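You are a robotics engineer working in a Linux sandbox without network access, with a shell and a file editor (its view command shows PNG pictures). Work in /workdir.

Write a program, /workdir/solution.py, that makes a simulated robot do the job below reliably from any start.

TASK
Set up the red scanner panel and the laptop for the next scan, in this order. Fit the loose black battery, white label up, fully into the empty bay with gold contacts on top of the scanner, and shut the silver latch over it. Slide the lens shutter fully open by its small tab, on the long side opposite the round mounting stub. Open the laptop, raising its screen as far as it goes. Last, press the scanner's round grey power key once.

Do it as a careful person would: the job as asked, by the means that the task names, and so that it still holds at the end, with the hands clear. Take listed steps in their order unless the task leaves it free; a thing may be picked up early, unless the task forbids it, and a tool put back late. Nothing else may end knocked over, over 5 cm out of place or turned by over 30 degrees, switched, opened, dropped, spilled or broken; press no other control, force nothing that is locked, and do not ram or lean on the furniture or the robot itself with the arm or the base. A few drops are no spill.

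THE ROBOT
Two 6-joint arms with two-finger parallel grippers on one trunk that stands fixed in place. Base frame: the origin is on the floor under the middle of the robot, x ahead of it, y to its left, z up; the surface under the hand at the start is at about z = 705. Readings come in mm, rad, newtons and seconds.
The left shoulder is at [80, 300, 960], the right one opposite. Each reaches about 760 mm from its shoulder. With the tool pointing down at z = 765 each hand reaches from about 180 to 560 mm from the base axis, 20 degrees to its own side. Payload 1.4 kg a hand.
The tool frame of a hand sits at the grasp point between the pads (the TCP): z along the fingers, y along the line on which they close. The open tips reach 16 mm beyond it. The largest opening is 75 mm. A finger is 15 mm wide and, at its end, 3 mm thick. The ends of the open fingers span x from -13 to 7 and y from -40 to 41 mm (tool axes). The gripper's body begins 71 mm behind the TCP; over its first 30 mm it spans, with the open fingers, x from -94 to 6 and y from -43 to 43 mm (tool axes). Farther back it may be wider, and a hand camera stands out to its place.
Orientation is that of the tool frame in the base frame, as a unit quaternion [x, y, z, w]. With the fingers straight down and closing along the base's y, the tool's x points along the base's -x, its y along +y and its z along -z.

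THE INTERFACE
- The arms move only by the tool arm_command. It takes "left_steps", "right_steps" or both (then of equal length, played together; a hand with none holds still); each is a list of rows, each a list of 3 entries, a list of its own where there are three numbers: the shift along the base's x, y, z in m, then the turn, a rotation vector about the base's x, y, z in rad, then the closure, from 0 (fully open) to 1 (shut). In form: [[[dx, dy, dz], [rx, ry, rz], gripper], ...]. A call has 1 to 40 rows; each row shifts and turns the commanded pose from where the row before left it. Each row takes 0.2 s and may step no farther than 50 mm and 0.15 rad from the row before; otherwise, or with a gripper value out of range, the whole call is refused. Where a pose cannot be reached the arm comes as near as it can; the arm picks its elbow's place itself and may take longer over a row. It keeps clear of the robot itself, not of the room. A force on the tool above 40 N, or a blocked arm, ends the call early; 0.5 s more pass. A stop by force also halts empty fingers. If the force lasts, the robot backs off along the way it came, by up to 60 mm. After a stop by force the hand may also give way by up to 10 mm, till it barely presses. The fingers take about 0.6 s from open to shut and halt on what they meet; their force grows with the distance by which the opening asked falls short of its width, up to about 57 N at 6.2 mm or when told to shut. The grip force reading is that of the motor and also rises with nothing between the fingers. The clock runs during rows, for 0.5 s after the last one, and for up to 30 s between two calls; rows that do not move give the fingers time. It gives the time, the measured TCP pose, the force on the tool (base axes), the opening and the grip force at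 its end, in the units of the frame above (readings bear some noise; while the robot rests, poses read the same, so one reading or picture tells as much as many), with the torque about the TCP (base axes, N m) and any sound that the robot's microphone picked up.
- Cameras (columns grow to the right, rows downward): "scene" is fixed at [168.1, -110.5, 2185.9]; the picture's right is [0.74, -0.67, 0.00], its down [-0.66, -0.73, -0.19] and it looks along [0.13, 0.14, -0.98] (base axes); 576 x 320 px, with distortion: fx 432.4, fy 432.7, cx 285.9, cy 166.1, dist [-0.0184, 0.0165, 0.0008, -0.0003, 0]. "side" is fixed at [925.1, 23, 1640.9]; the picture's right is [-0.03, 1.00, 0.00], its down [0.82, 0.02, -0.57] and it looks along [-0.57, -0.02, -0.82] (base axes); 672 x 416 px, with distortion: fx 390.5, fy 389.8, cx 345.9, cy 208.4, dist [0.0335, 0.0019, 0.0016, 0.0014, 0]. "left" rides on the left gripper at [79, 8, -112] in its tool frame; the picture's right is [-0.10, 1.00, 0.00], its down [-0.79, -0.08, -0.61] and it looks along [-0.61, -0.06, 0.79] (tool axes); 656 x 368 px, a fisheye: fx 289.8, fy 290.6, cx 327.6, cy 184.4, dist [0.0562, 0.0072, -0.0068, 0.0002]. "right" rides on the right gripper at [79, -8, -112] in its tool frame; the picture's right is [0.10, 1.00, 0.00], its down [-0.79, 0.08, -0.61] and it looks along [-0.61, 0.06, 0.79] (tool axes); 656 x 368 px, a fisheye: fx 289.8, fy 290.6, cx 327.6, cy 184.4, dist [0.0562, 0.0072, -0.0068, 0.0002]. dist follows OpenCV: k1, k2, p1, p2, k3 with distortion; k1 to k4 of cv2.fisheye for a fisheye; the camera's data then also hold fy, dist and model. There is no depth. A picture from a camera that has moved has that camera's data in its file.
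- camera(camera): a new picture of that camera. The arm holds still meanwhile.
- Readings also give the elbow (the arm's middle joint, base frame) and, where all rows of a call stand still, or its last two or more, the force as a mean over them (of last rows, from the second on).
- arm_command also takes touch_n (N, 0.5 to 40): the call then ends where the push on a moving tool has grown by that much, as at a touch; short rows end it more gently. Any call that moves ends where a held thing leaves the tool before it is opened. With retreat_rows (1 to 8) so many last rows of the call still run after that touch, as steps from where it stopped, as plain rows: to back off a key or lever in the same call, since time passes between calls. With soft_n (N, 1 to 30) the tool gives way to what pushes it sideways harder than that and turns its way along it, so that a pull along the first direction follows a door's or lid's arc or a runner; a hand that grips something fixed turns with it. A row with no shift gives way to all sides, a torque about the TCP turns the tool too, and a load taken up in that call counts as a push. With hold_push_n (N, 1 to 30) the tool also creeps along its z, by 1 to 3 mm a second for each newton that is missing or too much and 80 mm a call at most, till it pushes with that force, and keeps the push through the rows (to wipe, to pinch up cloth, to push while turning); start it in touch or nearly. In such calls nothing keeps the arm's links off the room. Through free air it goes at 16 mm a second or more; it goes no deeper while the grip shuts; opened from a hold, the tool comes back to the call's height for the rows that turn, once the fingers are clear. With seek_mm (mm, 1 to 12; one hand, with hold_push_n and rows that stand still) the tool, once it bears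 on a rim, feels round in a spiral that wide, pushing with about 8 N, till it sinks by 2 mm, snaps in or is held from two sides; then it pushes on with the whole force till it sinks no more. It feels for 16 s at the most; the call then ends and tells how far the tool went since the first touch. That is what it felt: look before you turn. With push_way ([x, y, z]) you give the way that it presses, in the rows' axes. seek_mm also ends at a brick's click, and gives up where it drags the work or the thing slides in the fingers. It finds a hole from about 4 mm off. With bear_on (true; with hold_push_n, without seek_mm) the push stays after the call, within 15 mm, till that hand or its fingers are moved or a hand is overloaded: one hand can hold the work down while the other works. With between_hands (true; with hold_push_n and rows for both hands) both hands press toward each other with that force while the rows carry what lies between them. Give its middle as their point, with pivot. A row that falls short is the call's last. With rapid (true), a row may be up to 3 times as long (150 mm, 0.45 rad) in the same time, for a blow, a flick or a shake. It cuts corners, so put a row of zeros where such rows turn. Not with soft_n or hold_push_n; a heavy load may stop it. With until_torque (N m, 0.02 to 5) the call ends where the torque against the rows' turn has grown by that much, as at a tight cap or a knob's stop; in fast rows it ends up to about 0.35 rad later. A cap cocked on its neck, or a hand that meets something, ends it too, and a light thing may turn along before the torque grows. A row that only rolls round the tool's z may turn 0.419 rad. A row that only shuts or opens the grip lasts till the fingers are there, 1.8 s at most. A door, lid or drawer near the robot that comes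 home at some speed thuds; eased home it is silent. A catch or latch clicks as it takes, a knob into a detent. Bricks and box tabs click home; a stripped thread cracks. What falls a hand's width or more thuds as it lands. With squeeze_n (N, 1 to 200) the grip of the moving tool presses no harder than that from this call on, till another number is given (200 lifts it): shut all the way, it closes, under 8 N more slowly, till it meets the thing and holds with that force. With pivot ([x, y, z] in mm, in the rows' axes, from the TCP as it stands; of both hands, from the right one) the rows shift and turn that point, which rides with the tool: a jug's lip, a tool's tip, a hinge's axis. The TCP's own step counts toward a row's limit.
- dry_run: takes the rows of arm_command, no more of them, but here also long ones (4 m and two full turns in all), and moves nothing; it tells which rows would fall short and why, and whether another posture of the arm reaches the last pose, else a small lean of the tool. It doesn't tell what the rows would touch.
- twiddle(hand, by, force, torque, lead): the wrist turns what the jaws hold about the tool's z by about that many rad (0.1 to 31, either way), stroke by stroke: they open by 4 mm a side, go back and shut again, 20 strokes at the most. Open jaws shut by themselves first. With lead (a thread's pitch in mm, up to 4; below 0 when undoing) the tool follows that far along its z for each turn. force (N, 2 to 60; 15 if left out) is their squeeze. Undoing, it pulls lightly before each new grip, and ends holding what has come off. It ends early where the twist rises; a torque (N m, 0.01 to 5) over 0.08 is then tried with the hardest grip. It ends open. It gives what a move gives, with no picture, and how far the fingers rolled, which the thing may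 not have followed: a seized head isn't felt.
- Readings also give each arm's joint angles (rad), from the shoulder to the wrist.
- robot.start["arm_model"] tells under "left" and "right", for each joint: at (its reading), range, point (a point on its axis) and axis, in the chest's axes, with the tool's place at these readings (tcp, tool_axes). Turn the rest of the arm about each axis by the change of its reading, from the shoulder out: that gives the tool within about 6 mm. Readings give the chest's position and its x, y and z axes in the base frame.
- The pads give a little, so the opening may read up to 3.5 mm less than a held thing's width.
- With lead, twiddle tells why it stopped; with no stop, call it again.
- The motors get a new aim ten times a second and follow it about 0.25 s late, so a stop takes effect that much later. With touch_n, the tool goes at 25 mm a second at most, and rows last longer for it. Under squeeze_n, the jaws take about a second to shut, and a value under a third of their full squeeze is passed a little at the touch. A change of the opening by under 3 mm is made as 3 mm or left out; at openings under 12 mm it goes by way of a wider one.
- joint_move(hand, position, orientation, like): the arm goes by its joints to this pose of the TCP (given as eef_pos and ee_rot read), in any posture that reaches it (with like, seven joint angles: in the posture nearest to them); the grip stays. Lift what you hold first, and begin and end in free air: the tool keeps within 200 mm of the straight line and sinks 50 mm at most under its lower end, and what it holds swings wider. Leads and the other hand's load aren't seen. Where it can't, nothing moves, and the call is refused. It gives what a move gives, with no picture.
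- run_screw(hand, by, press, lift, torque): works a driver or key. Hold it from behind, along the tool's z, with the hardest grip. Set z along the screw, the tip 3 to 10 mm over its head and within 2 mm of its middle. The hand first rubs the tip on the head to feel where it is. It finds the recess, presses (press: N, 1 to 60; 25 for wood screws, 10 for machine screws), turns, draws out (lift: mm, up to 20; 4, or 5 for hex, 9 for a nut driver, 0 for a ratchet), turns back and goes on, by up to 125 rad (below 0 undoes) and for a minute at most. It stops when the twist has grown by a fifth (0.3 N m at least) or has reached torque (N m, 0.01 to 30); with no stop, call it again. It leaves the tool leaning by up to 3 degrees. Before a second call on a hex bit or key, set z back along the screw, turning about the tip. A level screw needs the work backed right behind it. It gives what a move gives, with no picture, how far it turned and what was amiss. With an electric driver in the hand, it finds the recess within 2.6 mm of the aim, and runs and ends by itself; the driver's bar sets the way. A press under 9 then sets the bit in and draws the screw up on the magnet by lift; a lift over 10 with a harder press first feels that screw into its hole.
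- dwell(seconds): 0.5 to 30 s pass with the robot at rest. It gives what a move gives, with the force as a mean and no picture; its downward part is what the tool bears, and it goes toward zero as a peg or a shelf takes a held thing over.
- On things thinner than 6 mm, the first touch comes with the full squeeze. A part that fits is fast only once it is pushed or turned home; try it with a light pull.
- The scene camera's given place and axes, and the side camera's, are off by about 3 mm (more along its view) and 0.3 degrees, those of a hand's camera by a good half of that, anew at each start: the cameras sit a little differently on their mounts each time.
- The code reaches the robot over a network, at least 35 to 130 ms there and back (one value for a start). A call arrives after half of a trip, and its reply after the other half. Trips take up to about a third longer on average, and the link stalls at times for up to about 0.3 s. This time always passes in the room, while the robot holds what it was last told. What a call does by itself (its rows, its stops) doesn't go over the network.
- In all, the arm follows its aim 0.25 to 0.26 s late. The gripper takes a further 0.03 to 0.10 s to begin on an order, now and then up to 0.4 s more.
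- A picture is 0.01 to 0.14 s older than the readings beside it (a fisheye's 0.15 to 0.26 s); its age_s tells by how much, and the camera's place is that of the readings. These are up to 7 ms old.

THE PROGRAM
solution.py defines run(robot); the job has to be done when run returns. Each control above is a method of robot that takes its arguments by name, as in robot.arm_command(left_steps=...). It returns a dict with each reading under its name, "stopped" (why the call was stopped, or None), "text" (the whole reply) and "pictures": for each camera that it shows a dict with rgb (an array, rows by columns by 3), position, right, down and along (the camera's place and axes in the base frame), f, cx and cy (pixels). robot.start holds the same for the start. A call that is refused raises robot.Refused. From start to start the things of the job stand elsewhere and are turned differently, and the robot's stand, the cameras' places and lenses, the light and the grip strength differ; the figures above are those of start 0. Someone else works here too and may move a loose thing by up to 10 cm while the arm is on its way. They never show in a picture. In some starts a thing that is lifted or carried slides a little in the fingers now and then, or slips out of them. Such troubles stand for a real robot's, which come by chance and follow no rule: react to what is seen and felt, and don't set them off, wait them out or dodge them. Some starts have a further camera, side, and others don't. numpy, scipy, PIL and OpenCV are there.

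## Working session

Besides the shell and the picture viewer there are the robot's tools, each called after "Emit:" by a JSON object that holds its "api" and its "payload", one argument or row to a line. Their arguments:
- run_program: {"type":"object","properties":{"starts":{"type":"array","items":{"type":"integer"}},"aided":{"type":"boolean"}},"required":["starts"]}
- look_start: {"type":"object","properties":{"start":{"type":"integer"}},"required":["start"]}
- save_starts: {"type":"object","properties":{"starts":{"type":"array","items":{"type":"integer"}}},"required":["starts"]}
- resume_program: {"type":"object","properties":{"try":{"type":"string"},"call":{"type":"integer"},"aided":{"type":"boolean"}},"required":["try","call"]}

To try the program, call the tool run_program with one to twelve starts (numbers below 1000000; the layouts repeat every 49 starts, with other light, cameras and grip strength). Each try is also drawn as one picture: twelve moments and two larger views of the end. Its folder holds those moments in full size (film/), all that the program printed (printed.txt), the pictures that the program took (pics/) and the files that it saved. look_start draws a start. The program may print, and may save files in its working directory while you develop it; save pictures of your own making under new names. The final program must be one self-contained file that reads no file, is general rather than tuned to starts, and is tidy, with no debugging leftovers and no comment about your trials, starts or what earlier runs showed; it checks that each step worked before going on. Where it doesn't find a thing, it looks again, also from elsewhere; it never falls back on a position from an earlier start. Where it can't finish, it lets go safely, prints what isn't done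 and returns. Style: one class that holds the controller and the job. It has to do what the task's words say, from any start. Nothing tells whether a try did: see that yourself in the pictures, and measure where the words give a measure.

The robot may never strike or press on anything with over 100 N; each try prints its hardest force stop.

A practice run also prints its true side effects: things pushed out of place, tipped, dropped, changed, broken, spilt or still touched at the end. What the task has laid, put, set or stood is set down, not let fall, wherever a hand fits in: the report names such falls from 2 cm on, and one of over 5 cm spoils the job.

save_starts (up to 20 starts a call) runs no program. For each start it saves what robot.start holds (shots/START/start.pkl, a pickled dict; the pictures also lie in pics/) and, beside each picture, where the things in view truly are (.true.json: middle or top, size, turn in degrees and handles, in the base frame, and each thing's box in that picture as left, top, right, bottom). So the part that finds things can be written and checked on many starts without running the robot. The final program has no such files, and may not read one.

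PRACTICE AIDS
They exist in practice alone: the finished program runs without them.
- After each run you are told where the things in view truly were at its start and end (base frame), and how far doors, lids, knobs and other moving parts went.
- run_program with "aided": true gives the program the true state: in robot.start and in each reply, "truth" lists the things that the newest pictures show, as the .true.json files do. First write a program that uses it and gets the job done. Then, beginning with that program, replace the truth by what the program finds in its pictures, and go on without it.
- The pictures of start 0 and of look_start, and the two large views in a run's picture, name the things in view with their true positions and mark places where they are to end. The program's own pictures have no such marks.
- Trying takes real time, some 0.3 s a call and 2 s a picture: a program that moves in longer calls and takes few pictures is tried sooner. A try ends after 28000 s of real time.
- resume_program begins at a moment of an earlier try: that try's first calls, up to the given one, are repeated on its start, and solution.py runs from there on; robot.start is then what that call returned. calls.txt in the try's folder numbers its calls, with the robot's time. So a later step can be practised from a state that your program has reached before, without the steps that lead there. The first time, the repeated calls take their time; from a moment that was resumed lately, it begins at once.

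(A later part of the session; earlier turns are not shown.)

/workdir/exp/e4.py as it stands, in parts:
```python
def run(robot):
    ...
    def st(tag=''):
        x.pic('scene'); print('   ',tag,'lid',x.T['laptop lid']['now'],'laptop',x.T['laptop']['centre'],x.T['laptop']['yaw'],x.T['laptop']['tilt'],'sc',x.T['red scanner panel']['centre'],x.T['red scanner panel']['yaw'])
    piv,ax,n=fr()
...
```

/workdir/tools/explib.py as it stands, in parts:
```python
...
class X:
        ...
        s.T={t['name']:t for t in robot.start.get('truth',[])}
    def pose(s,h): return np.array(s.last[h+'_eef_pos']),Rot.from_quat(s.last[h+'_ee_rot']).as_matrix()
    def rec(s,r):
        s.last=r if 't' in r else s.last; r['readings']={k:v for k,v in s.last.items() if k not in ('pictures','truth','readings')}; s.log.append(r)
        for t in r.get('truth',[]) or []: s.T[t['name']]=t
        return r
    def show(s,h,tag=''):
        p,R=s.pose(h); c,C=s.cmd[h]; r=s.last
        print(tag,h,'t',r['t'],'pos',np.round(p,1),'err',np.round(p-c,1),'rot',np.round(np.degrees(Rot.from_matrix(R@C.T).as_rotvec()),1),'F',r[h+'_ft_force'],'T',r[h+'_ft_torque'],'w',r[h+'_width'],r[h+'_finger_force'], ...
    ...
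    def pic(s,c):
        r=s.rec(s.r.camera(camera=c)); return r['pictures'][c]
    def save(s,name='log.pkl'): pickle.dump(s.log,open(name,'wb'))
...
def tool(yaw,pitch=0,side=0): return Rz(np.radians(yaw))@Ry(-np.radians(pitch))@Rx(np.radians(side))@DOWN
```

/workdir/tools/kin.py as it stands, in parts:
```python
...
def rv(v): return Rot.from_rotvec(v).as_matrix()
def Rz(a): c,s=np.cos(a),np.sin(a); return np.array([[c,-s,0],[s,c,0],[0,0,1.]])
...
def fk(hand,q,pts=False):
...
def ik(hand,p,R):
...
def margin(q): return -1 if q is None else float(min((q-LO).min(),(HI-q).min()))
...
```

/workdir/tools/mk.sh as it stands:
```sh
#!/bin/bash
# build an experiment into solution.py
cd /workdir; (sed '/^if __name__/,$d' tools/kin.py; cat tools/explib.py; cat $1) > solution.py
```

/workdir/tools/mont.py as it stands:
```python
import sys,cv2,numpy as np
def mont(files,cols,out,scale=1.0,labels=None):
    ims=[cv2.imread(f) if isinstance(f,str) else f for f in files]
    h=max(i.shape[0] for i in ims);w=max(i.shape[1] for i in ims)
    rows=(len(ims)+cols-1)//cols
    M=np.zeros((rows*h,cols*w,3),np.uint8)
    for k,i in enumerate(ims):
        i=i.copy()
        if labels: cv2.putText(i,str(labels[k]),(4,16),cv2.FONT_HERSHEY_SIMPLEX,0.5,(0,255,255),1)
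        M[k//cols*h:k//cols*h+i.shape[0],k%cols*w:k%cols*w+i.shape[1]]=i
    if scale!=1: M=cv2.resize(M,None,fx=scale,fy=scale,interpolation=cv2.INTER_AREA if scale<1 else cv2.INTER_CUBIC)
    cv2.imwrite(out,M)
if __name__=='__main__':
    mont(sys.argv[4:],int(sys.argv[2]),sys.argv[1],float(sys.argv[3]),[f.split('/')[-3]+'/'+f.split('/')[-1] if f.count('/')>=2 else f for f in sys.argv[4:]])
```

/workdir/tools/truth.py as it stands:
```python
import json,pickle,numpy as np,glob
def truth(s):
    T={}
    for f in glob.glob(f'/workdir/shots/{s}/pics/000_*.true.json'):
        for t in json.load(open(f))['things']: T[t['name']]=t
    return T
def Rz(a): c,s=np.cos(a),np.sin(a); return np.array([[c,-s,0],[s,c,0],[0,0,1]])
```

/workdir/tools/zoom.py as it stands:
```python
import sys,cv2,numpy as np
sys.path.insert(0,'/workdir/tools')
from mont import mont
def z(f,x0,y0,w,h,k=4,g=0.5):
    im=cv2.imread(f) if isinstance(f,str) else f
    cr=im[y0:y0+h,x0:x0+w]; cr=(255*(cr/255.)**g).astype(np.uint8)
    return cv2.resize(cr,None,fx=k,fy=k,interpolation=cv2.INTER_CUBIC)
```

View /workdir/v/a.png

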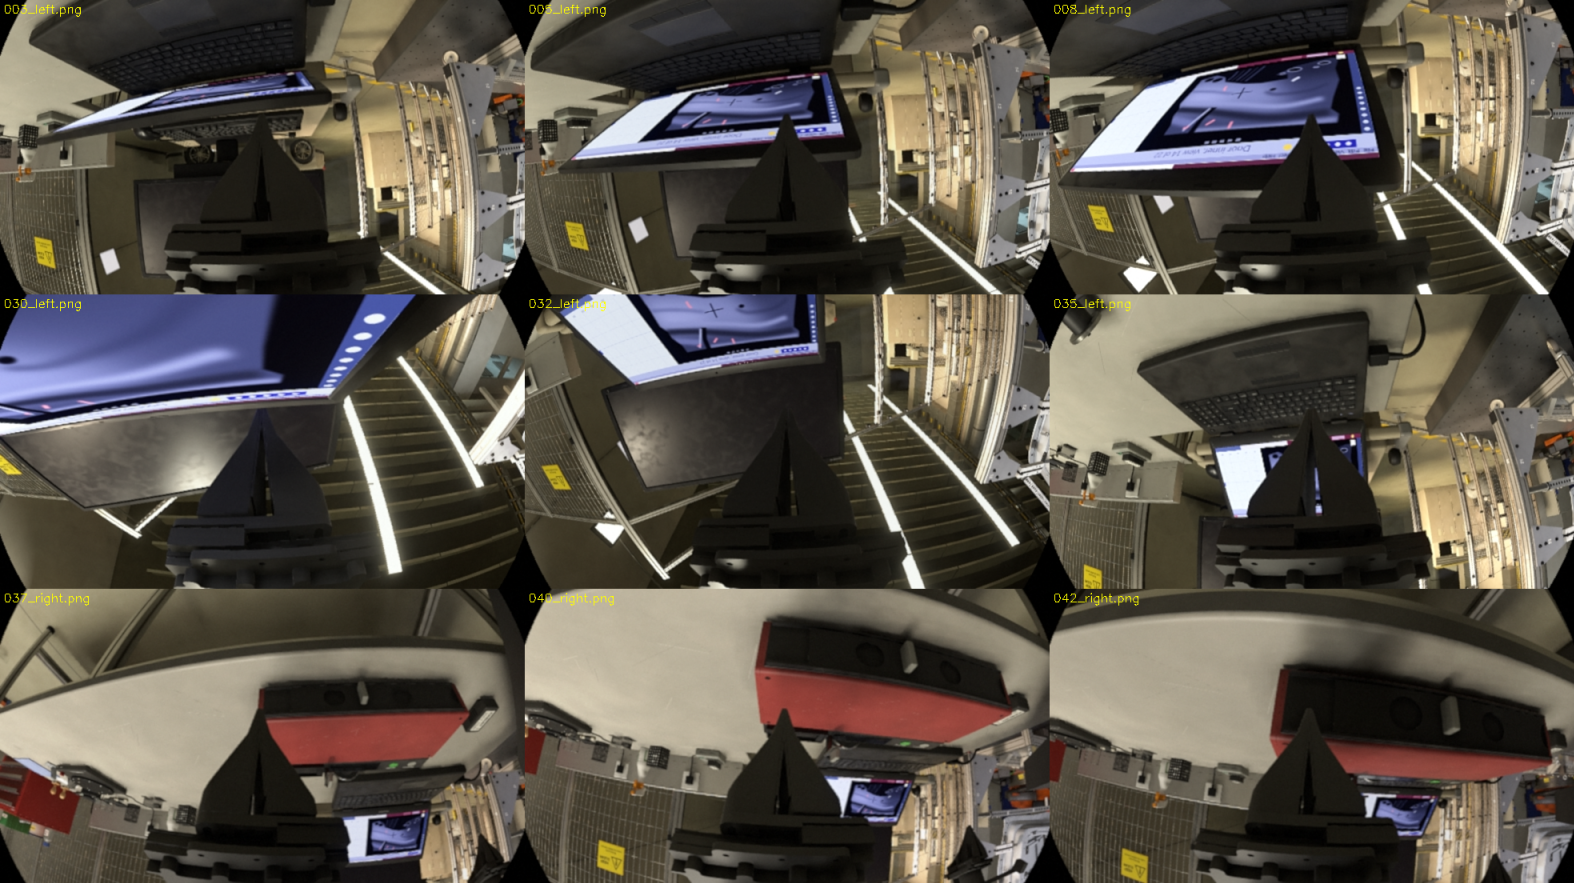

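```bash
cd /workdir
cat > tools/vis.py <<'E'
import numpy as np, cv2, json, pickle, glob, sys
sys.path.insert(0,'/workdir/tools')
from kin import *
from truth import truth
def camR(c):
    U,_,V=np.linalg.svd(np.array([c['right'],c['down'],c['along']],float).T); return U@V
def T4(R=np.eye(3),p=(0,0,0)):
    T=np.eye(4); T[:3,:3]=R; T[:3,3]=p; return T
def camT(c): return T4(camR(c),c['position'])
def app(T,P): return np.asarray(P,float)@T[:3,:3].T+T[:3,3]
inv=np.linalg.inv
def proj(c,Q):
    x,y,z=Q[...,0],Q[...,1],Q[...,2]; k=c['dist']
    if c['model']=='fisheye':
        r=np.hypot(x,y)+1e-9; t=np.arctan2(r,z); t2=np.minimum(t*t,2.5)
        s=t*(1+t2*(k[0]+t2*(k[1]+t2*(k[2]+t2*k[3]))))/r; u,v=x*s,y*s
    else:
        z=np.maximum(z,1); a,b=x/z,y/z; r2=np.minimum(a*a+b*b,3); s=1+r2*(k[0]+r2*(k[1]+r2*k[4]))
        u=a*s+2*k[2]*a*b+k[3]*(r2+2*a*a); v=b*s+k[2]*(r2+2*b*b)+2*k[3]*a*b
    return np.stack([c['f']*u+c['cx'],c['fy']*v+c['cy']],-1)
def rays(c,uv):
    K=np.array([[c['f'],0,c['cx']],[0,c['fy'],c['cy']],[0,0,1]]); uv=np.asarray(uv,float).reshape(-1,1,2)
    n=(cv2.fisheye.undistortPoints(uv,K,np.array(c['dist'],float)) if c['model']=='fisheye' else cv2.undistortPoints(uv,K,np.array(c['dist'],float))).reshape(-1,2)
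    d=np.c_[n,np.ones(len(n))]; return d/np.linalg.norm(d,axis=1)[:,None]
def loadpic(f):
    c=json.load(open(f[:-4]+'.json')); c['rgb']=cv2.imread(f)[...,::-1].copy(); return c
def samp(im,uv):
    sh=uv.shape[:-1]; m=uv.reshape(-1,2).astype(np.float32); n=len(m); pad=(-n)%1024
    m=np.r_[m,np.zeros((pad,2),np.float32)].reshape(-1,1024,2)
    o=cv2.remap(im,m,None,cv2.INTER_LINEAR,borderMode=cv2.BORDER_CONSTANT); return o.reshape((-1,)+im.shape[2:])[:n].reshape(sh+im.shape[2:])
def scanT(t): return T4(Rz(np.radians(t['yaw'])),[t['centre'][0],t['centre'][1],705])
def delta(v): return T4(rv(v[3:]),v[:3])
E
cat > tools/ortho.py <<'E'
from vis import *
# average top view of the scanner at a given height over all fixed-camera pictures
import sys
out=[]
for z in (70,76):
    xs=np.arange(-140,160,0.5); ys=np.arange(180,-180,-0.5); X,Y=np.meshgrid(xs,ys); P=np.stack([X,Y,X*0+z],-1); acc=[]
    for s in range(60):
        d=pickle.load(open(f'/workdir/shots/{s}/start.pkl','rb')); S=scanT(truth(s)['red scanner panel'])
        for c in ('scene',):
            c=d['pictures'][c]; acc.append(samp(c['rgb'],proj(c,app(inv(camT(c))@S,P))))
    m=np.median(acc,0); m=(255*(m/255)**0.6).astype(np.uint8)[...,::-1].copy()
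    for x in range(-140,160,20): cv2.line(m,((x+140)*2,0),((x+140)*2,8),(255,0,0)); cv2.putText(m,str(x),((x+140)*2-10,20),0,0.3,(255,0,0))
    for y in range(-160,180,20): cv2.line(m,(0,(180-y)*2),(8,(180-y)*2),(255,0,0)); cv2.putText(m,str(y),(10,(180-y)*2+3),0,0.3,(255,0,0))
    out.append(m)
cv2.imwrite('/workdir/v/a.png',np.hstack(out))
E
cd tools; python3 ortho.py
```

```text
(no output)
```

View /workdir/v/a.png

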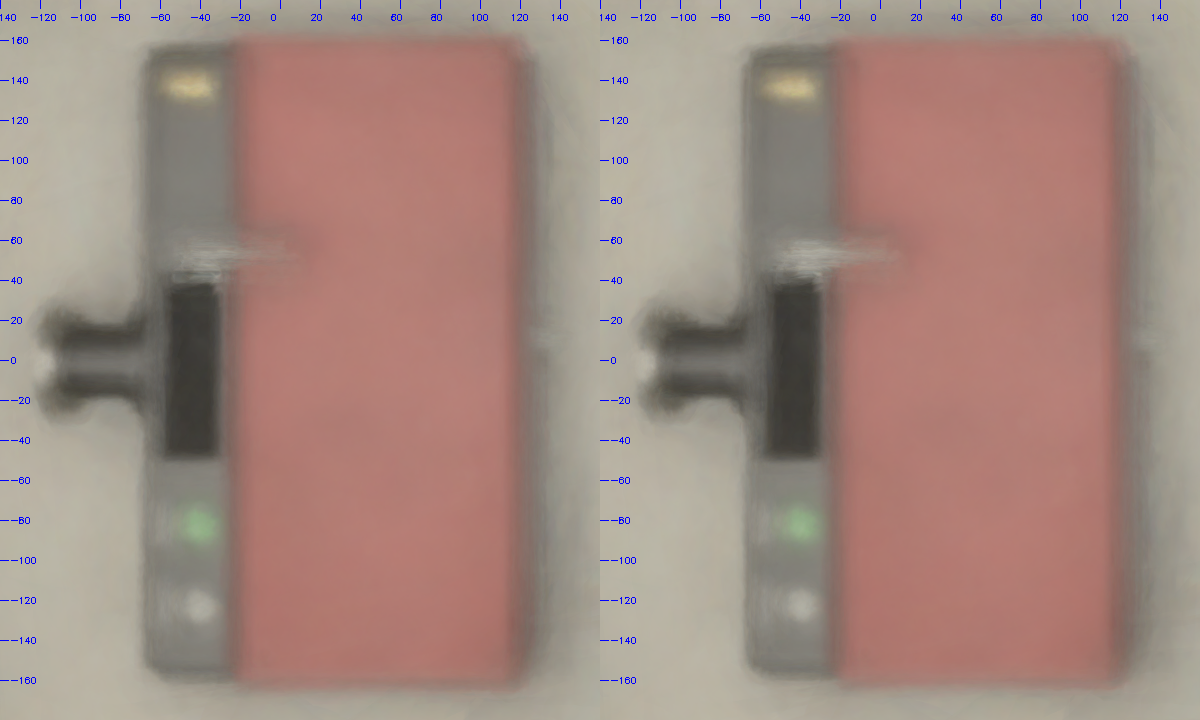

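```bash
cd /workdir; cat >> tools/explib.py <<'E'
def goq(x,h,p,R,g=None,quiet=True):
    q0=ik(h,*x.cmd[h]); q1=ik(h,np.array(p,float),R)
    if g is not None: x.g[h]=g
    n=int(np.ceil(np.abs(q1-q0).max()/0.07))+1
    rows=[]; c,C=x.cmd[h]
    for k in range(1,n+1):
        pp,RR=fk(h,q0+(q1-q0)*k/n); rows+=x.rows(h,pp,RR,x.g[h],45,0.14,(c,C)); c,C=pp,RR
    rows+=[[[0,0,0],[0,0,0],x.g[h]]]
    for i in range(0,len(rows),40):
        r=x.rec(x.r.arm_command(**{h+'_steps':rows[i:i+40]}))
        if r['stopped']: print(r['stopped'])
    x.cmd[h]=(c,C)
    if not quiet: x.show(h)
E
cat > exp/e5.py <<'E'
def run(robot):
    x=X(robot); rng=np.random.default_rng(1)
    sc=x.T['red scanner panel']; S=Rz(np.radians(sc['yaw'])); c=np.array([sc['centre'][0],sc['centre'][1],705])
    for h in ('right','left'):
        s=1 if h=='left' else -1
        home=x.cmd[h]; n=0
        goq(x,h,[330,s*480,950],tool(s*30,10))
        if h=='right': goq(x,'left',[330,480,950],tool(30,10))
        for k in range(3000):
            tgt=c+S@[[-44,110,70],[-44,60,70],[-44,-90,70],[110,10,70]][n%4]
            R=tool(rng.uniform(-180,180),rng.uniform(-15,30),rng.uniform(-15,15))
            p=tgt-R[:,2]*rng.uniform(65,130)+rng.normal(0,8,3)
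            cam=p+R@[79,0,-112]
            q=ik(h,p,R)
            if margin(q)<0.08 or p[2]<850 or cam[0]<220 or p[0]<260: continue
            goq(x,h,p,R,g=[0,0.5,1][n%3]); x.pic(h); n+=1
            if n==12: break
        if h=='right': goq(x,h,[330,-480,950],tool(-30,10))
    h='left'
    b=np.array(x.T['battery pack']['centre'])
    goq(x,h,[330,330,900],tool(0,0),g=0)
    for p,R in [(b+[10,90,70],tool(-70,25)),(b+[40,70,50],tool(-60,40)),(b+[60,80,60],tool(-100,20)),(b+[0,0,70],tool(0,0))]:
        if margin(ik(h,p,R))>0.02: goq(x,h,p,R); x.pic(h)
        else: print('skip',p)
    t=np.array(x.T['lens shutter']['handles'][0])
    for p,R in [(t+[0,50,90],tool(-70,20)),(t+[0,40,30],tool(-80,25)),(t+[-30,40,30],tool(-20,15))]:
        if margin(ik(h,p,R))>0.02: goq(x,h,p,R); x.pic(h)
        else: print('skip',p)
    goq(x,h,[400,250,950],tool(-20,20))
    goq(x,h,[400,120,950],tool(0,0))
    for p,R in [([400,-40,960],tool(70,50)),([370,-60,920],tool(70,55)),([430,-60,930],tool(80,45))]:
        if margin(ik('right',np.array(p,float),R))>0.02: goq(x,'right',p,R,g=0); x.pic('right')
        else: print('skip',p)
    x.save()
E
tools/mk.sh exp/e5.py
```

```text
(no output)
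```

Emit:
{"api": "run_program", "payload": {
  "starts": [2,25],
  "aided": true
}}

```text
start 2: the program ran to its end; ended at 186 s after 79 calls; force stops 0; side effects: none; picture: runs/009_start2/film.png
truly, at the start (base frame, mm): red scanner panel middle [351.0, -140.0, 755.0], turned 96.0 degrees; battery latch middle [300.0, -158.0, 811.0], turned to 90.0 degrees (shut 0.0, open 90.0); lens shutter middle [351.0, -14.0, 742.0], slid to 0.0 (shut 0.0, open 34.0); laptop lid middle [737.0, 190.0, 815.0], turned to 30.0 degrees (shut 0.0, open 110.0); scanner power key middle [477.0, -166.0, 775.0], slid to -0.0 (shut 0.0, open 2.0); scanner scan key middle [437.0, -171.0, 775.0], slid to -0.0 (shut 0.0, open 2.0); battery pack middle [300.0, 250.0, 720.0], turned -90.0 degrees; laptop space key middle [698.0, 246.0, 738.0], slid to -0.0 (shut 0.0, open 2.0); laptop middle [714.0, 218.0, 725.0], turned -87.0 degrees; laptop enter key middle [742.0, 110.0, 738.0], slid to -0.0 (shut 0.0, open 2.0)
truly, at the end (base frame, mm): red scanner panel middle [351.0, -140.0, 755.0], turned 96.0 degrees; battery latch middle [300.0, -158.0, 811.0], turned to 90.0 degrees (shut 0.0, open 90.0); lens shutter middle [351.0, -14.0, 742.0], slid to 0.0 (shut 0.0, open 34.0); laptop lid middle [737.0, 190.0, 815.0], turned to 30.0 degrees (shut 0.0, open 110.0); scanner power key middle [477.0, -166.0, 775.0], slid to -0.0 (shut 0.0, open 2.0); scanner scan key middle [437.0, -171.0, 775.0], slid to -0.0 (shut 0.0, open 2.0); battery pack middle [300.0, 250.0, 720.0], turned -90.0 degrees; laptop space key middle [698.0, 246.0, 738.0], slid to -0.0 (shut 0.0, open 2.0); laptop middle [714.0, 218.0, 725.0], turned -87.0 degrees; laptop enter key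 middle [742.0, 110.0, 738.0], slid to -0.0 (shut 0.0, open 2.0)
truly, parts that move: battery latch turns from 0 (shut) to 90 (open) degrees: 90 at the start, 90 to 90 on the way, 90 at the end; lens shutter slides from 0 (shut) to 34 (open) mm: 0 at the start, 0 to 0 on the way, 0 at the end; laptop lid turns from 0 (shut) to 110 (open) degrees: 30 at the start, 30 to 30 on the way, 30 at the end; scanner power key slides from 0 (shut) to 2 (open) mm: -0 at the start, -0 to -0 on the way, -0 at the end; scanner scan key slides from 0 (shut) to 2 (open) mm: -0 at the start, -0 to -0 on the way, -0 at the end; laptop space key slides from 0 (shut) to 2 (open) mm: -0 at the start, -0 to -0 on the way, -0 at the end; laptop enter key slides from 0 (shut) to 2 (open) mm: -0 at the start, -0 to -0 on the way, -0 at the end; laptop escape key slides from 0 (shut) to 2 (open) mm: -0 at the start, -0 to -0 on the way, -0 at the end

start 25: the program ran to its end; ended at 188 s after 79 calls; force stops 0; side effects: none; picture: runs/009_start25/film.png
truly, at the start (base frame, mm): red scanner panel middle [349.0, -71.0, 755.0], turned 91.0 degrees; battery latch middle [297.0, -85.0, 811.0], turned to 90.0 degrees (shut 0.0, open 90.0); lens shutter middle [359.0, 54.0, 742.0], slid to 0.0 (shut 0.0, open 34.0); laptop lid middle [737.0, 140.0, 815.0], turned to 30.0 degrees (shut 0.0, open 110.0); scanner power key middle [472.0, -108.0, 775.0], slid to -0.0 (shut 0.0, open 2.0); battery pack middle [300.0, 200.0, 720.0], turned -90.0 degrees; scanner scan key middle [432.0, -109.0, 775.0], slid to -0.0 (shut 0.0, open 2.0); laptop space key middle [698.0, 196.0, 738.0], slid to -0.0 (shut 0.0, open 2.0); laptop middle [714.0, 168.0, 725.0], turned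 -87.0 degrees; laptop escape key middle [788.0, 316.0, 738.0], slid to -0.0 (shut 0.0, open 2.0); laptop cord middle [616.0, 431.0, 540.0]; laptop enter key middle [742.0, 60.0, 738.0], slid to -0.0 (shut 0.0, open 2.0)
truly, at the end (base frame, mm): red scanner panel middle [349.0, -71.0, 755.0], turned 91.0 degrees; battery latch middle [297.0, -85.0, 811.0], turned to 90.0 degrees (shut 0.0, open 90.0); lens shutter middle [359.0, 54.0, 742.0], slid to 0.0 (shut 0.0, open 34.0); laptop lid middle [737.0, 140.0, 815.0], turned to 30.0 degrees (shut 0.0, open 110.0); scanner power key middle [472.0, -108.0, 775.0], slid to -0.0 (shut 0.0, open 2.0); scanner scan key middle [432.0, -109.0, 775.0], slid to -0.0 (shut 0.0, open 2.0); battery pack middle [300.0, 200.0, 720.0], turned -90.0 degrees; laptop space key middle [698.0, 196.0, 738.0], slid to -0.0 (shut 0.0, open 2.0); laptop enter key middle [742.0, 60.0, 738.0], slid to -0.0 (shut 0.0, open 2.0); laptop middle [714.0, 168.0, 725.0], turned -87.0 degrees; laptop power key middle [834.0, -34.0, 738.0], slid to -0.0 (shut 0.0, open 2.0)
truly, parts that move: battery latch turns from 0 (shut) to 90 (open) degrees: 90 at the start, 90 to 90 on the way, 90 at the end; lens shutter slides from 0 (shut) to 34 (open) mm: 0 at the start, 0 to 0 on the way, 0 at the end; laptop lid turns from 0 (shut) to 110 (open) degrees: 30 at the start, 30 to 30 on the way, 30 at the end; scanner power key slides from 0 (shut) to 2 (open) mm: -0 at the start, -0 to -0 on the way, -0 at the end; scanner scan key slides from 0 (shut) to 2 (open) mm: -0 at the start, -0 to -0 on the way, -0 at the end; laptop space key slides from 0 (shut) to 2 (open) mm: -0 at the start, -0 to -0 on the way, -0 at the end; laptop escape key slides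 from 0 (shut) to 2 (open) mm: -0 at the start, -0 to -0 on the way, -0 at the end; laptop enter key slides from 0 (shut) to 2 (open) mm: -0 at the start, -0 to -0 on the way, -0 at the end
```

```bash
cd /workdir; cat runs/009_start25/printed.txt; cd runs/009_start25/pics; python3 ../../../tools/mont.py /workdir/v/a.png 3 1 $(ls *left.png *right.png | grep -v 000_ | sort | tail -11)
```

```text
(no output)
```

View /workdir/v/a.png

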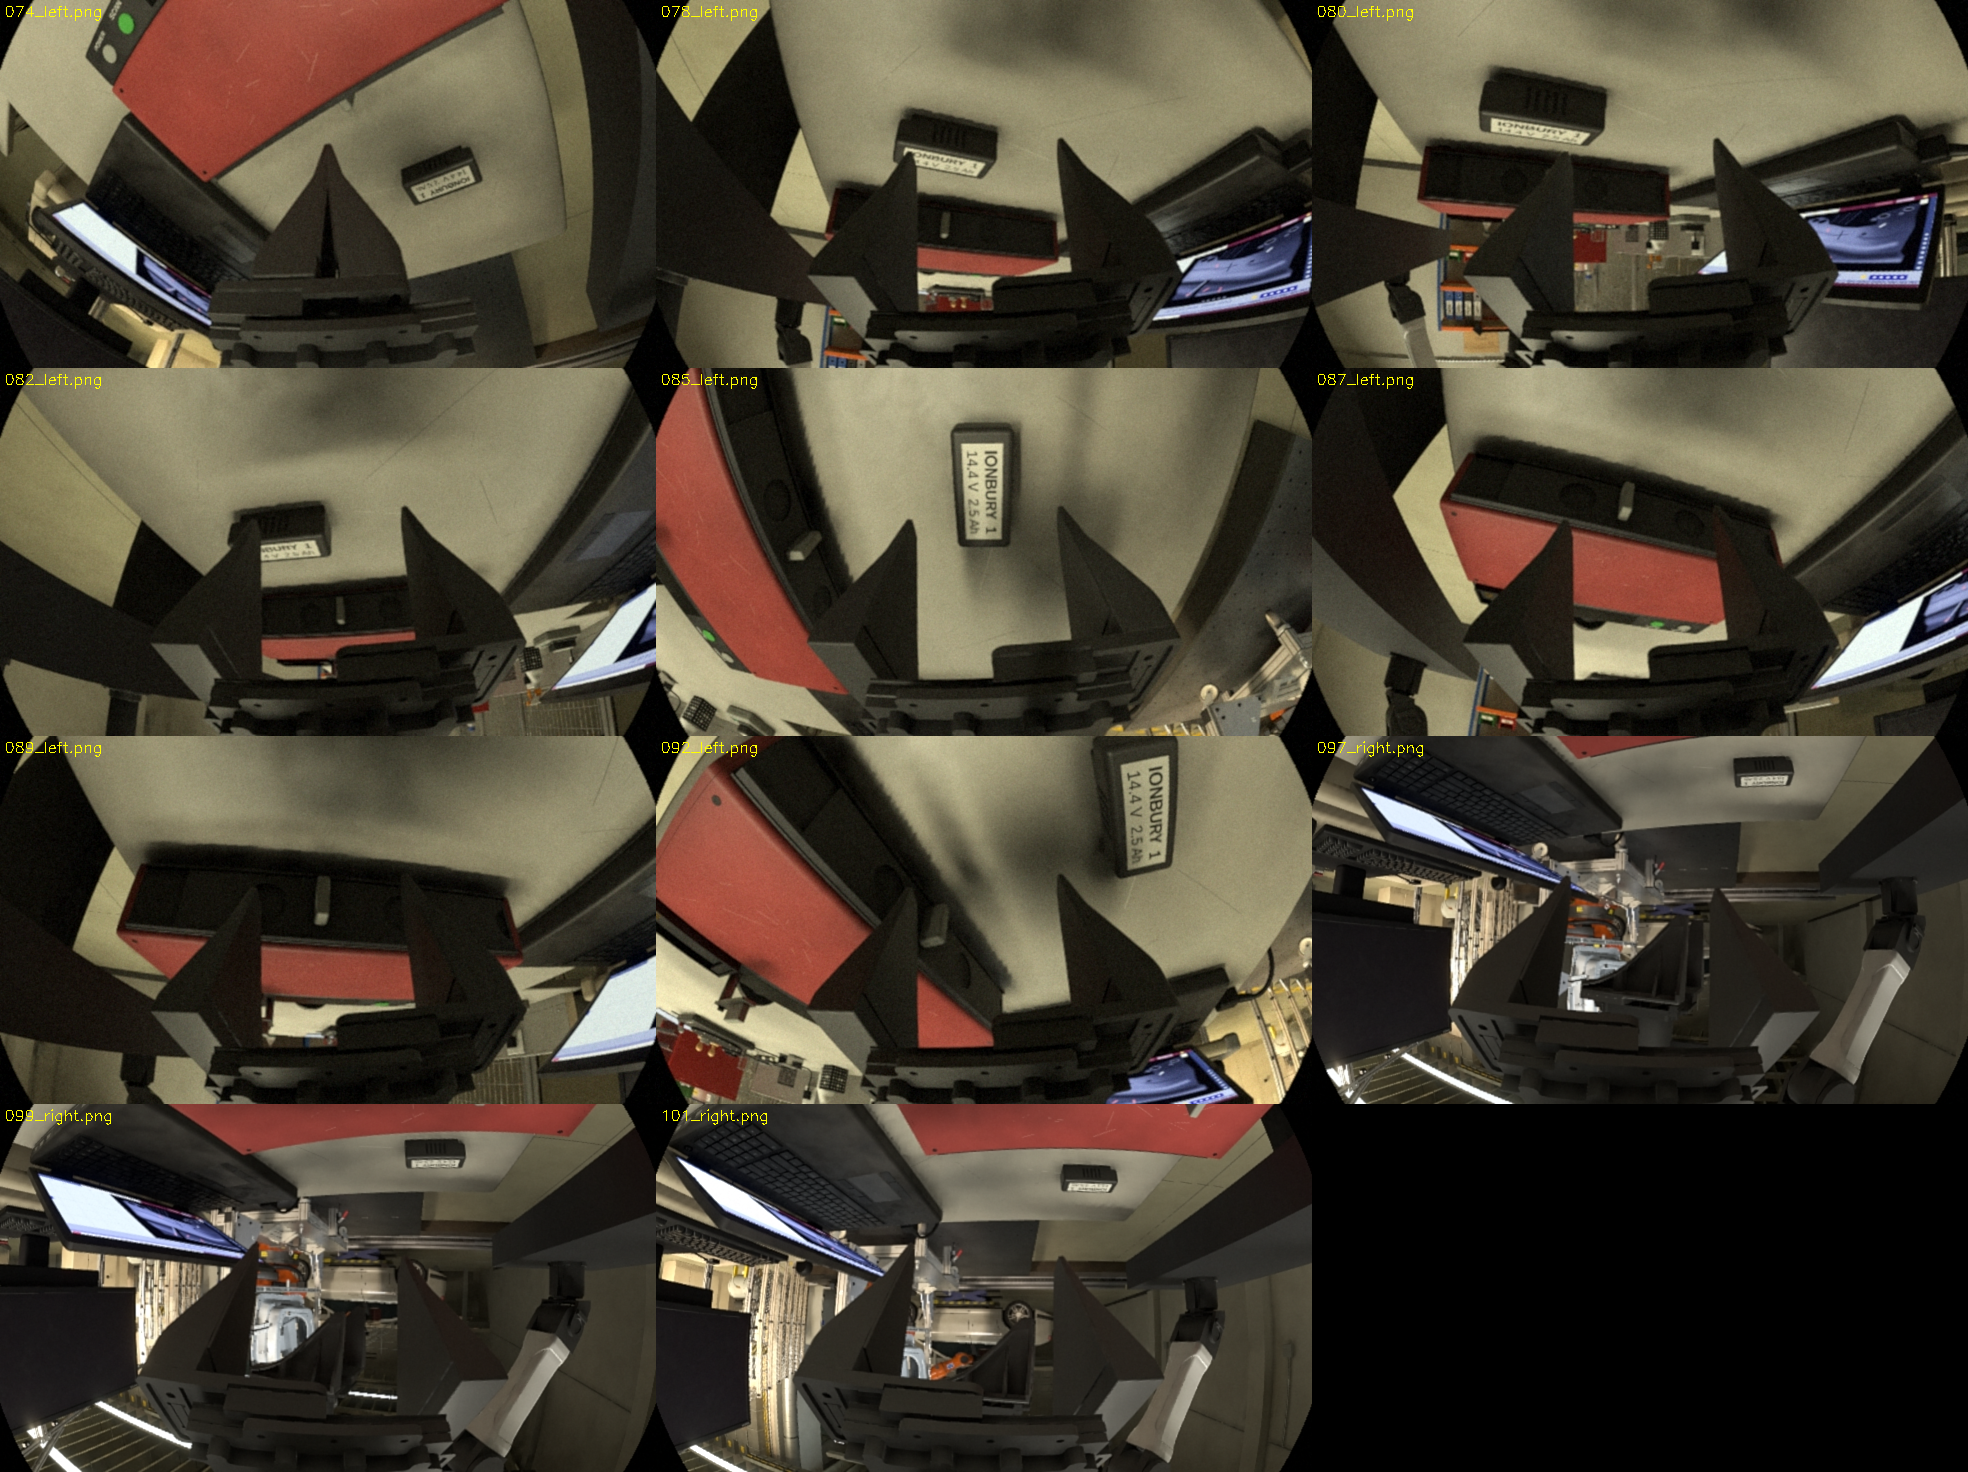

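```bash
cd /workdir/tools; python3 - <<'E'
from vis import *
from zoom import z
from mont import mont
L=pickle.load(open('../runs/009_start2/log.pkl','rb'))
ims={}
for r in L[1:]:
    for c,p in r['pictures'].items():
        w=round(r['readings'][c+'_width']/37.5); ims.setdefault((c,w),[]).append(p['rgb'])
out=[]
for w in (2,0):
    m=np.median(ims['left',w],0).astype(np.uint8)[...,::-1]; 
    o=z(m,130,130,420,238,2.3,0.5)
    for u in range(140,550,20): cv2.putText(o,str(u),(int((u-130+.5)*2.3)-10,10),0,0.3,(0,255,255)); cv2.line(o,(int((u-130+.5)*2.3),12),(int((u-130+.5)*2.3),18),(0,255,255))
    for v in range(140,368,20): cv2.putText(o,str(v),(8,int((v-130+.5)*2.3)+3),0,0.3,(0,255,255)); cv2.line(o,(0,int((v-130+.5)*2.3)),(6,int((v-130+.5)*2.3)),(0,255,255))
    out.append(o)
d='../runs/009_start25/pics/'
out.append(z(d+'097_right.png',220,150,210,119,4.6,0.5)); out.append(z(d+'101_right.png',220,180,210,119,4.6,0.5))
mont(out,2,'../v/a.png')
r=L[2]; c=list(r['pictures'])[0]
for r in L[1:]:
    for c,p in r['pictures'].items():
        rd=r['readings']; T=T4(Rot.from_quat(rd[c+'_ee_rot']).as_matrix(),rd[c+'_eef_pos']); E=inv(T)@camT(p); ims.setdefault(c,[]).append(E)
for c in ('left','right'): print(c,np.round(np.mean(ims[c],0),4),np.std(ims[c],0).max(0))
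E
```

```text
Traceback (most recent call last):
  File "<stdin>", line 19, in <module>
IndexError: list index out of range
```

View /workdir/v/a.png

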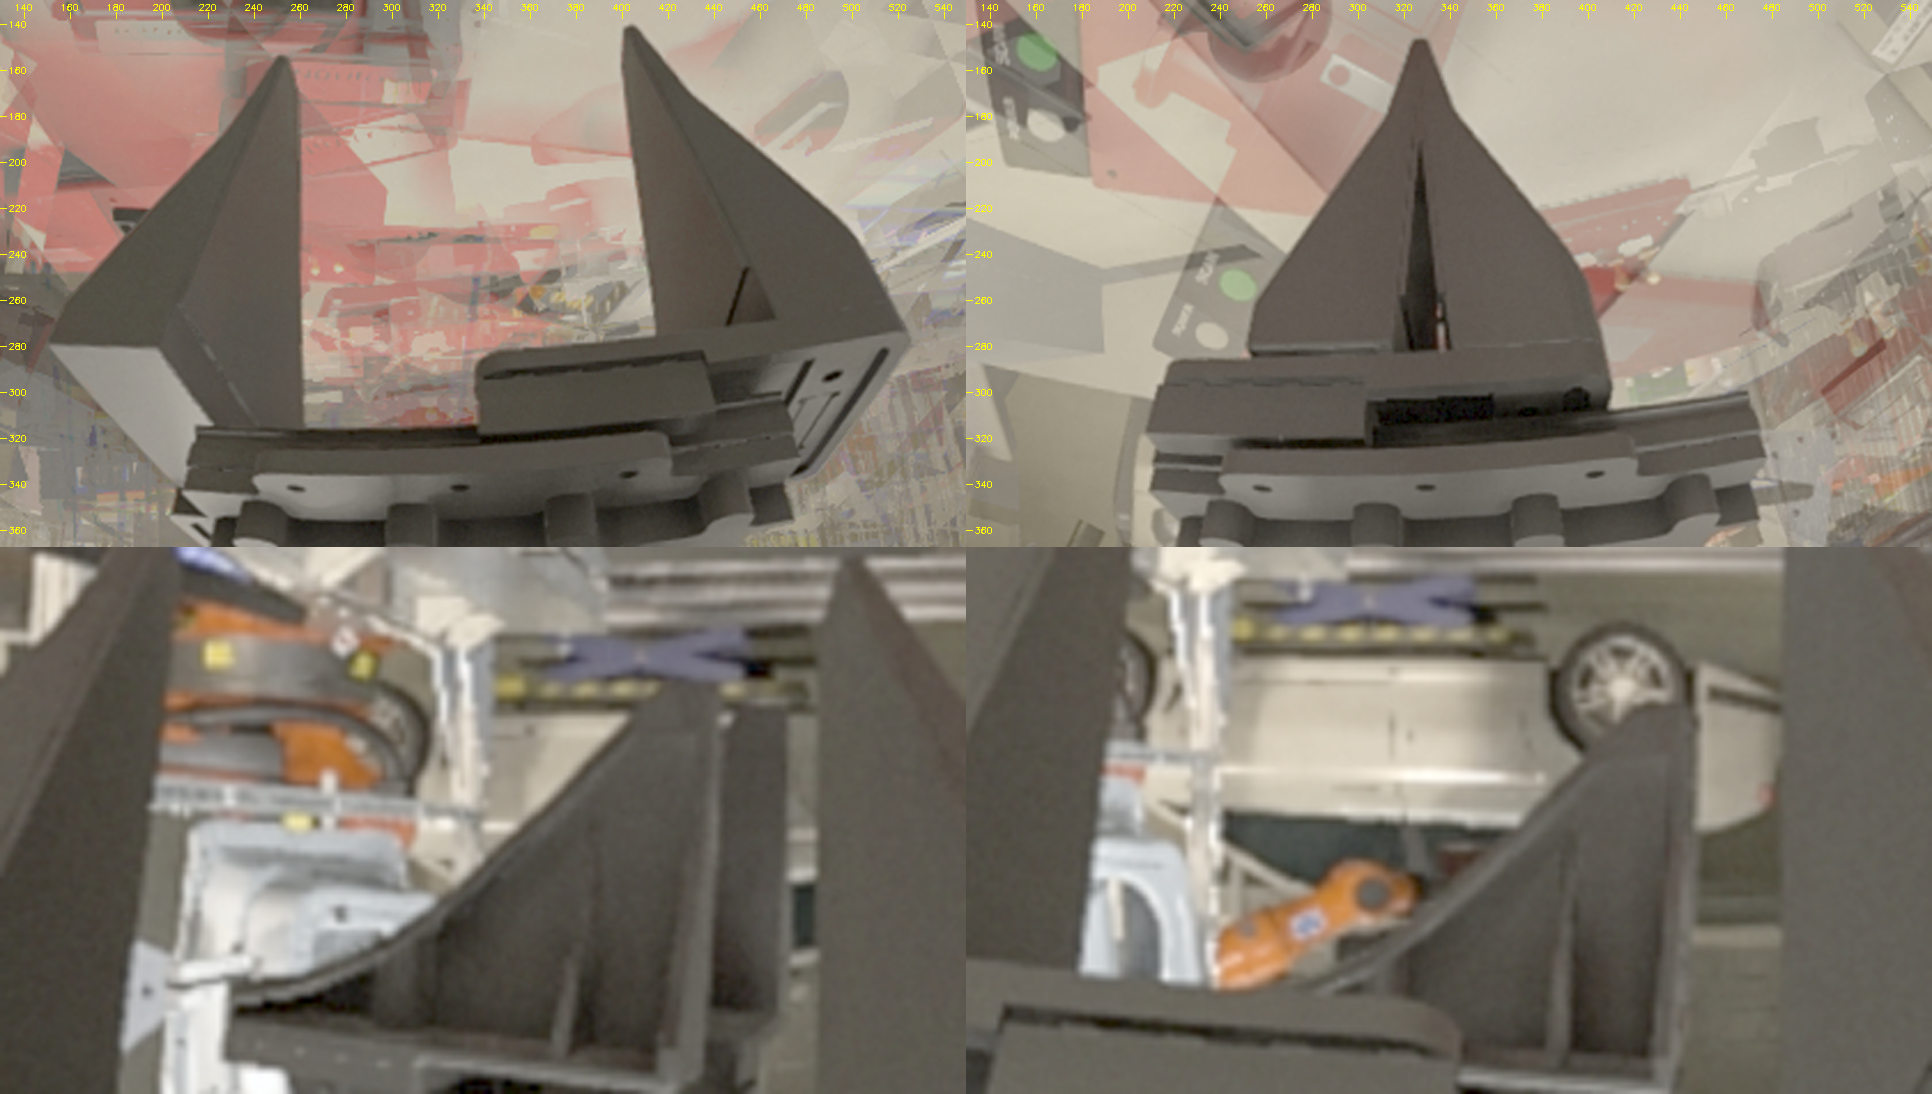

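```bash
cd /workdir/tools; python3 - <<'E'
from vis import *
L=pickle.load(open('../runs/009_start2/log.pkl','rb'))
Es={'left':[],'right':[]}
for r in L[1:]:
    for c,p in r['pictures'].items():
        rd=r['readings']; T=T4(Rot.from_quat(rd[c+'_ee_rot']).as_matrix(),rd[c+'_eef_pos']); Es[c].append(inv(T)@camT(p)); 
        if c=='left': cam=p
for c in Es: print(c,np.round(np.mean(Es[c],0),4),np.std(Es[c],0).max(0))
E=np.mean(Es['left'],0)
def tri(a,b,s):
    da=E[:3,:3]@rays(cam,a)[0]; db=E[:3,:3]@rays(cam,b)[0]; oa=E[:3,3]-[0,s*37.5,0]; ob=E[:3,3]
    t=np.linalg.lstsq(np.c_[da,-db],ob-oa,rcond=None)[0]; return np.round((oa+t[0]*da+ob+t[1]*db)/2,1), np.round(ob+db*(6-ob[0])/db[0],1)
for n,a,b,s in [('tip',(252.5,154),(325,147),-1),('knee',(227,190),(312,180),-1),('sh',(157,262),(255,262),-1),('root',(152,279),(253,281),-1),('tip',(403,141),(329,147),1),('knee',(428,170),(342,178),1),('sh',(501,230),(396,243),1),('root',(524,275),(408,285),1)]: print(n,*tri(a,b,s))
for uv,y in [((258,165),-37.5),((260.5,190),-37.5),((260.5,240),-37.5),((261,280),-37.5),((261,313),-37.5),((400,150),37.5),((402,175),37.5),((407,220),37.5),((415,274),37.5)]:
    d=E[:3,:3]@rays(cam,uv)[0]; o=E[:3,3]; print(uv,np.round(o+d*(y-o[1])/d[1],1))
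# profile from the other hand
L=pickle.load(open('../runs/009_start25/log.pkl','rb'))
ps=[r for r in L if 'right' in r['pictures']][-3:]
for r,org,pts in [(ps[0],(220,150),[(718,135),(660,135),(630,170),(540,265),(450,350),(350,415),(232,445),(228,485),(700,520),(712,300)]),(ps[2],(220,180),[(722,160),(665,160),(625,205),(540,285),(440,380),(340,445),(705,530),(724,300)])]:
    p=r['pictures']['right']; rd=r['readings']; T=inv(T4(Rot.from_quat(rd['left_ee_rot']).as_matrix(),rd['left_eef_pos']))@camT(p)
    d=rays(p,np.array(pts)/4.6+org)@T[:3,:3].T; o=T[:3,3]; Q=o+d*((-42-o[1])/d[:,1])[:,None]; print(np.round((Q-Q[0]+[6,0,16])[:,[0,2]]).tolist())
E
```

```text
left [[-9.700000e-02 -7.862000e-01 -6.103000e-01  7.854030e+01]
 [ 9.953000e-01 -7.690000e-02 -5.910000e-02  7.741600e+00]
 [-5.000000e-04 -6.131000e-01  7.900000e-01 -1.121099e+02]
 [ 0.000000e+00  0.000000e+00  0.000000e+00  1.000000e+00]] [0.00135    0.00110444 0.00126898 0.43204085]
right [[ 9.820000e-02 -7.874000e-01 -6.085000e-01  7.920610e+01]
 [ 9.952000e-01  7.780000e-02  5.990000e-02 -8.060000e+00]
 [ 2.000000e-04 -6.115000e-01  7.913000e-01 -1.125287e+02]
 [ 0.000000e+00  0.000000e+00  0.000000e+00  1.000000e+00]] [0.00111106 0.00137171 0.0014041  0.61334456]
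tip [ 5.6 -0.6 12.6] [ 6.  -0.6 12.1]
knee [  7.4  -5.5 -17.3] [  6.   -5.9 -14.4]
sh [  7.7 -22.2 -57.4] [  6.  -22.9 -56.1]
root [  6.6 -22.  -64. ] [  6.  -22.3 -63.5]
tip [ 5.   1.3 13.7] [ 6.   1.4 11.7]
knee [  5.1   6.8 -12.9] [  6.    6.8 -14.6]
sh [  6.5  22.8 -51.9] [  6.   22.9 -51.8]
root [  5.8  23.6 -69. ] [  6.   23.8 -67.9]
(258, 165) [ -2.7 -37.5  14.5]
(260.5, 190) [-14.1 -37.5   7.4]
(260.5, 240) [-29.5 -37.5 -14.5]
(261, 280) [-40.9 -37.5 -31.5]
(261, 313) [-48.7 -37.5 -46. ]
(400, 150) [-0.1 37.5 13.8]
(402, 175) [-10.5  37.5   6.2]
(407, 220) [-25.3  37.5 -11.5]
(415, 274) [-36.3  37.5 -36.5]
[[6.0, 16.0], [-5.0, 16.0], [-11.0, 9.0], [-27.0, -11.0], [-45.0, -29.0], [-65.0, -44.0], [-92.0, -54.0], [-93.0, -62.0], [7.0, -57.0], [7.0, -15.0]]
[[6.0, 16.0], [-6.0, 15.0], [-13.0, 6.0], [-30.0, -12.0], [-49.0, -33.0], [-69.0, -48.0], [8.0, -60.0], [8.0, -12.0]]
```

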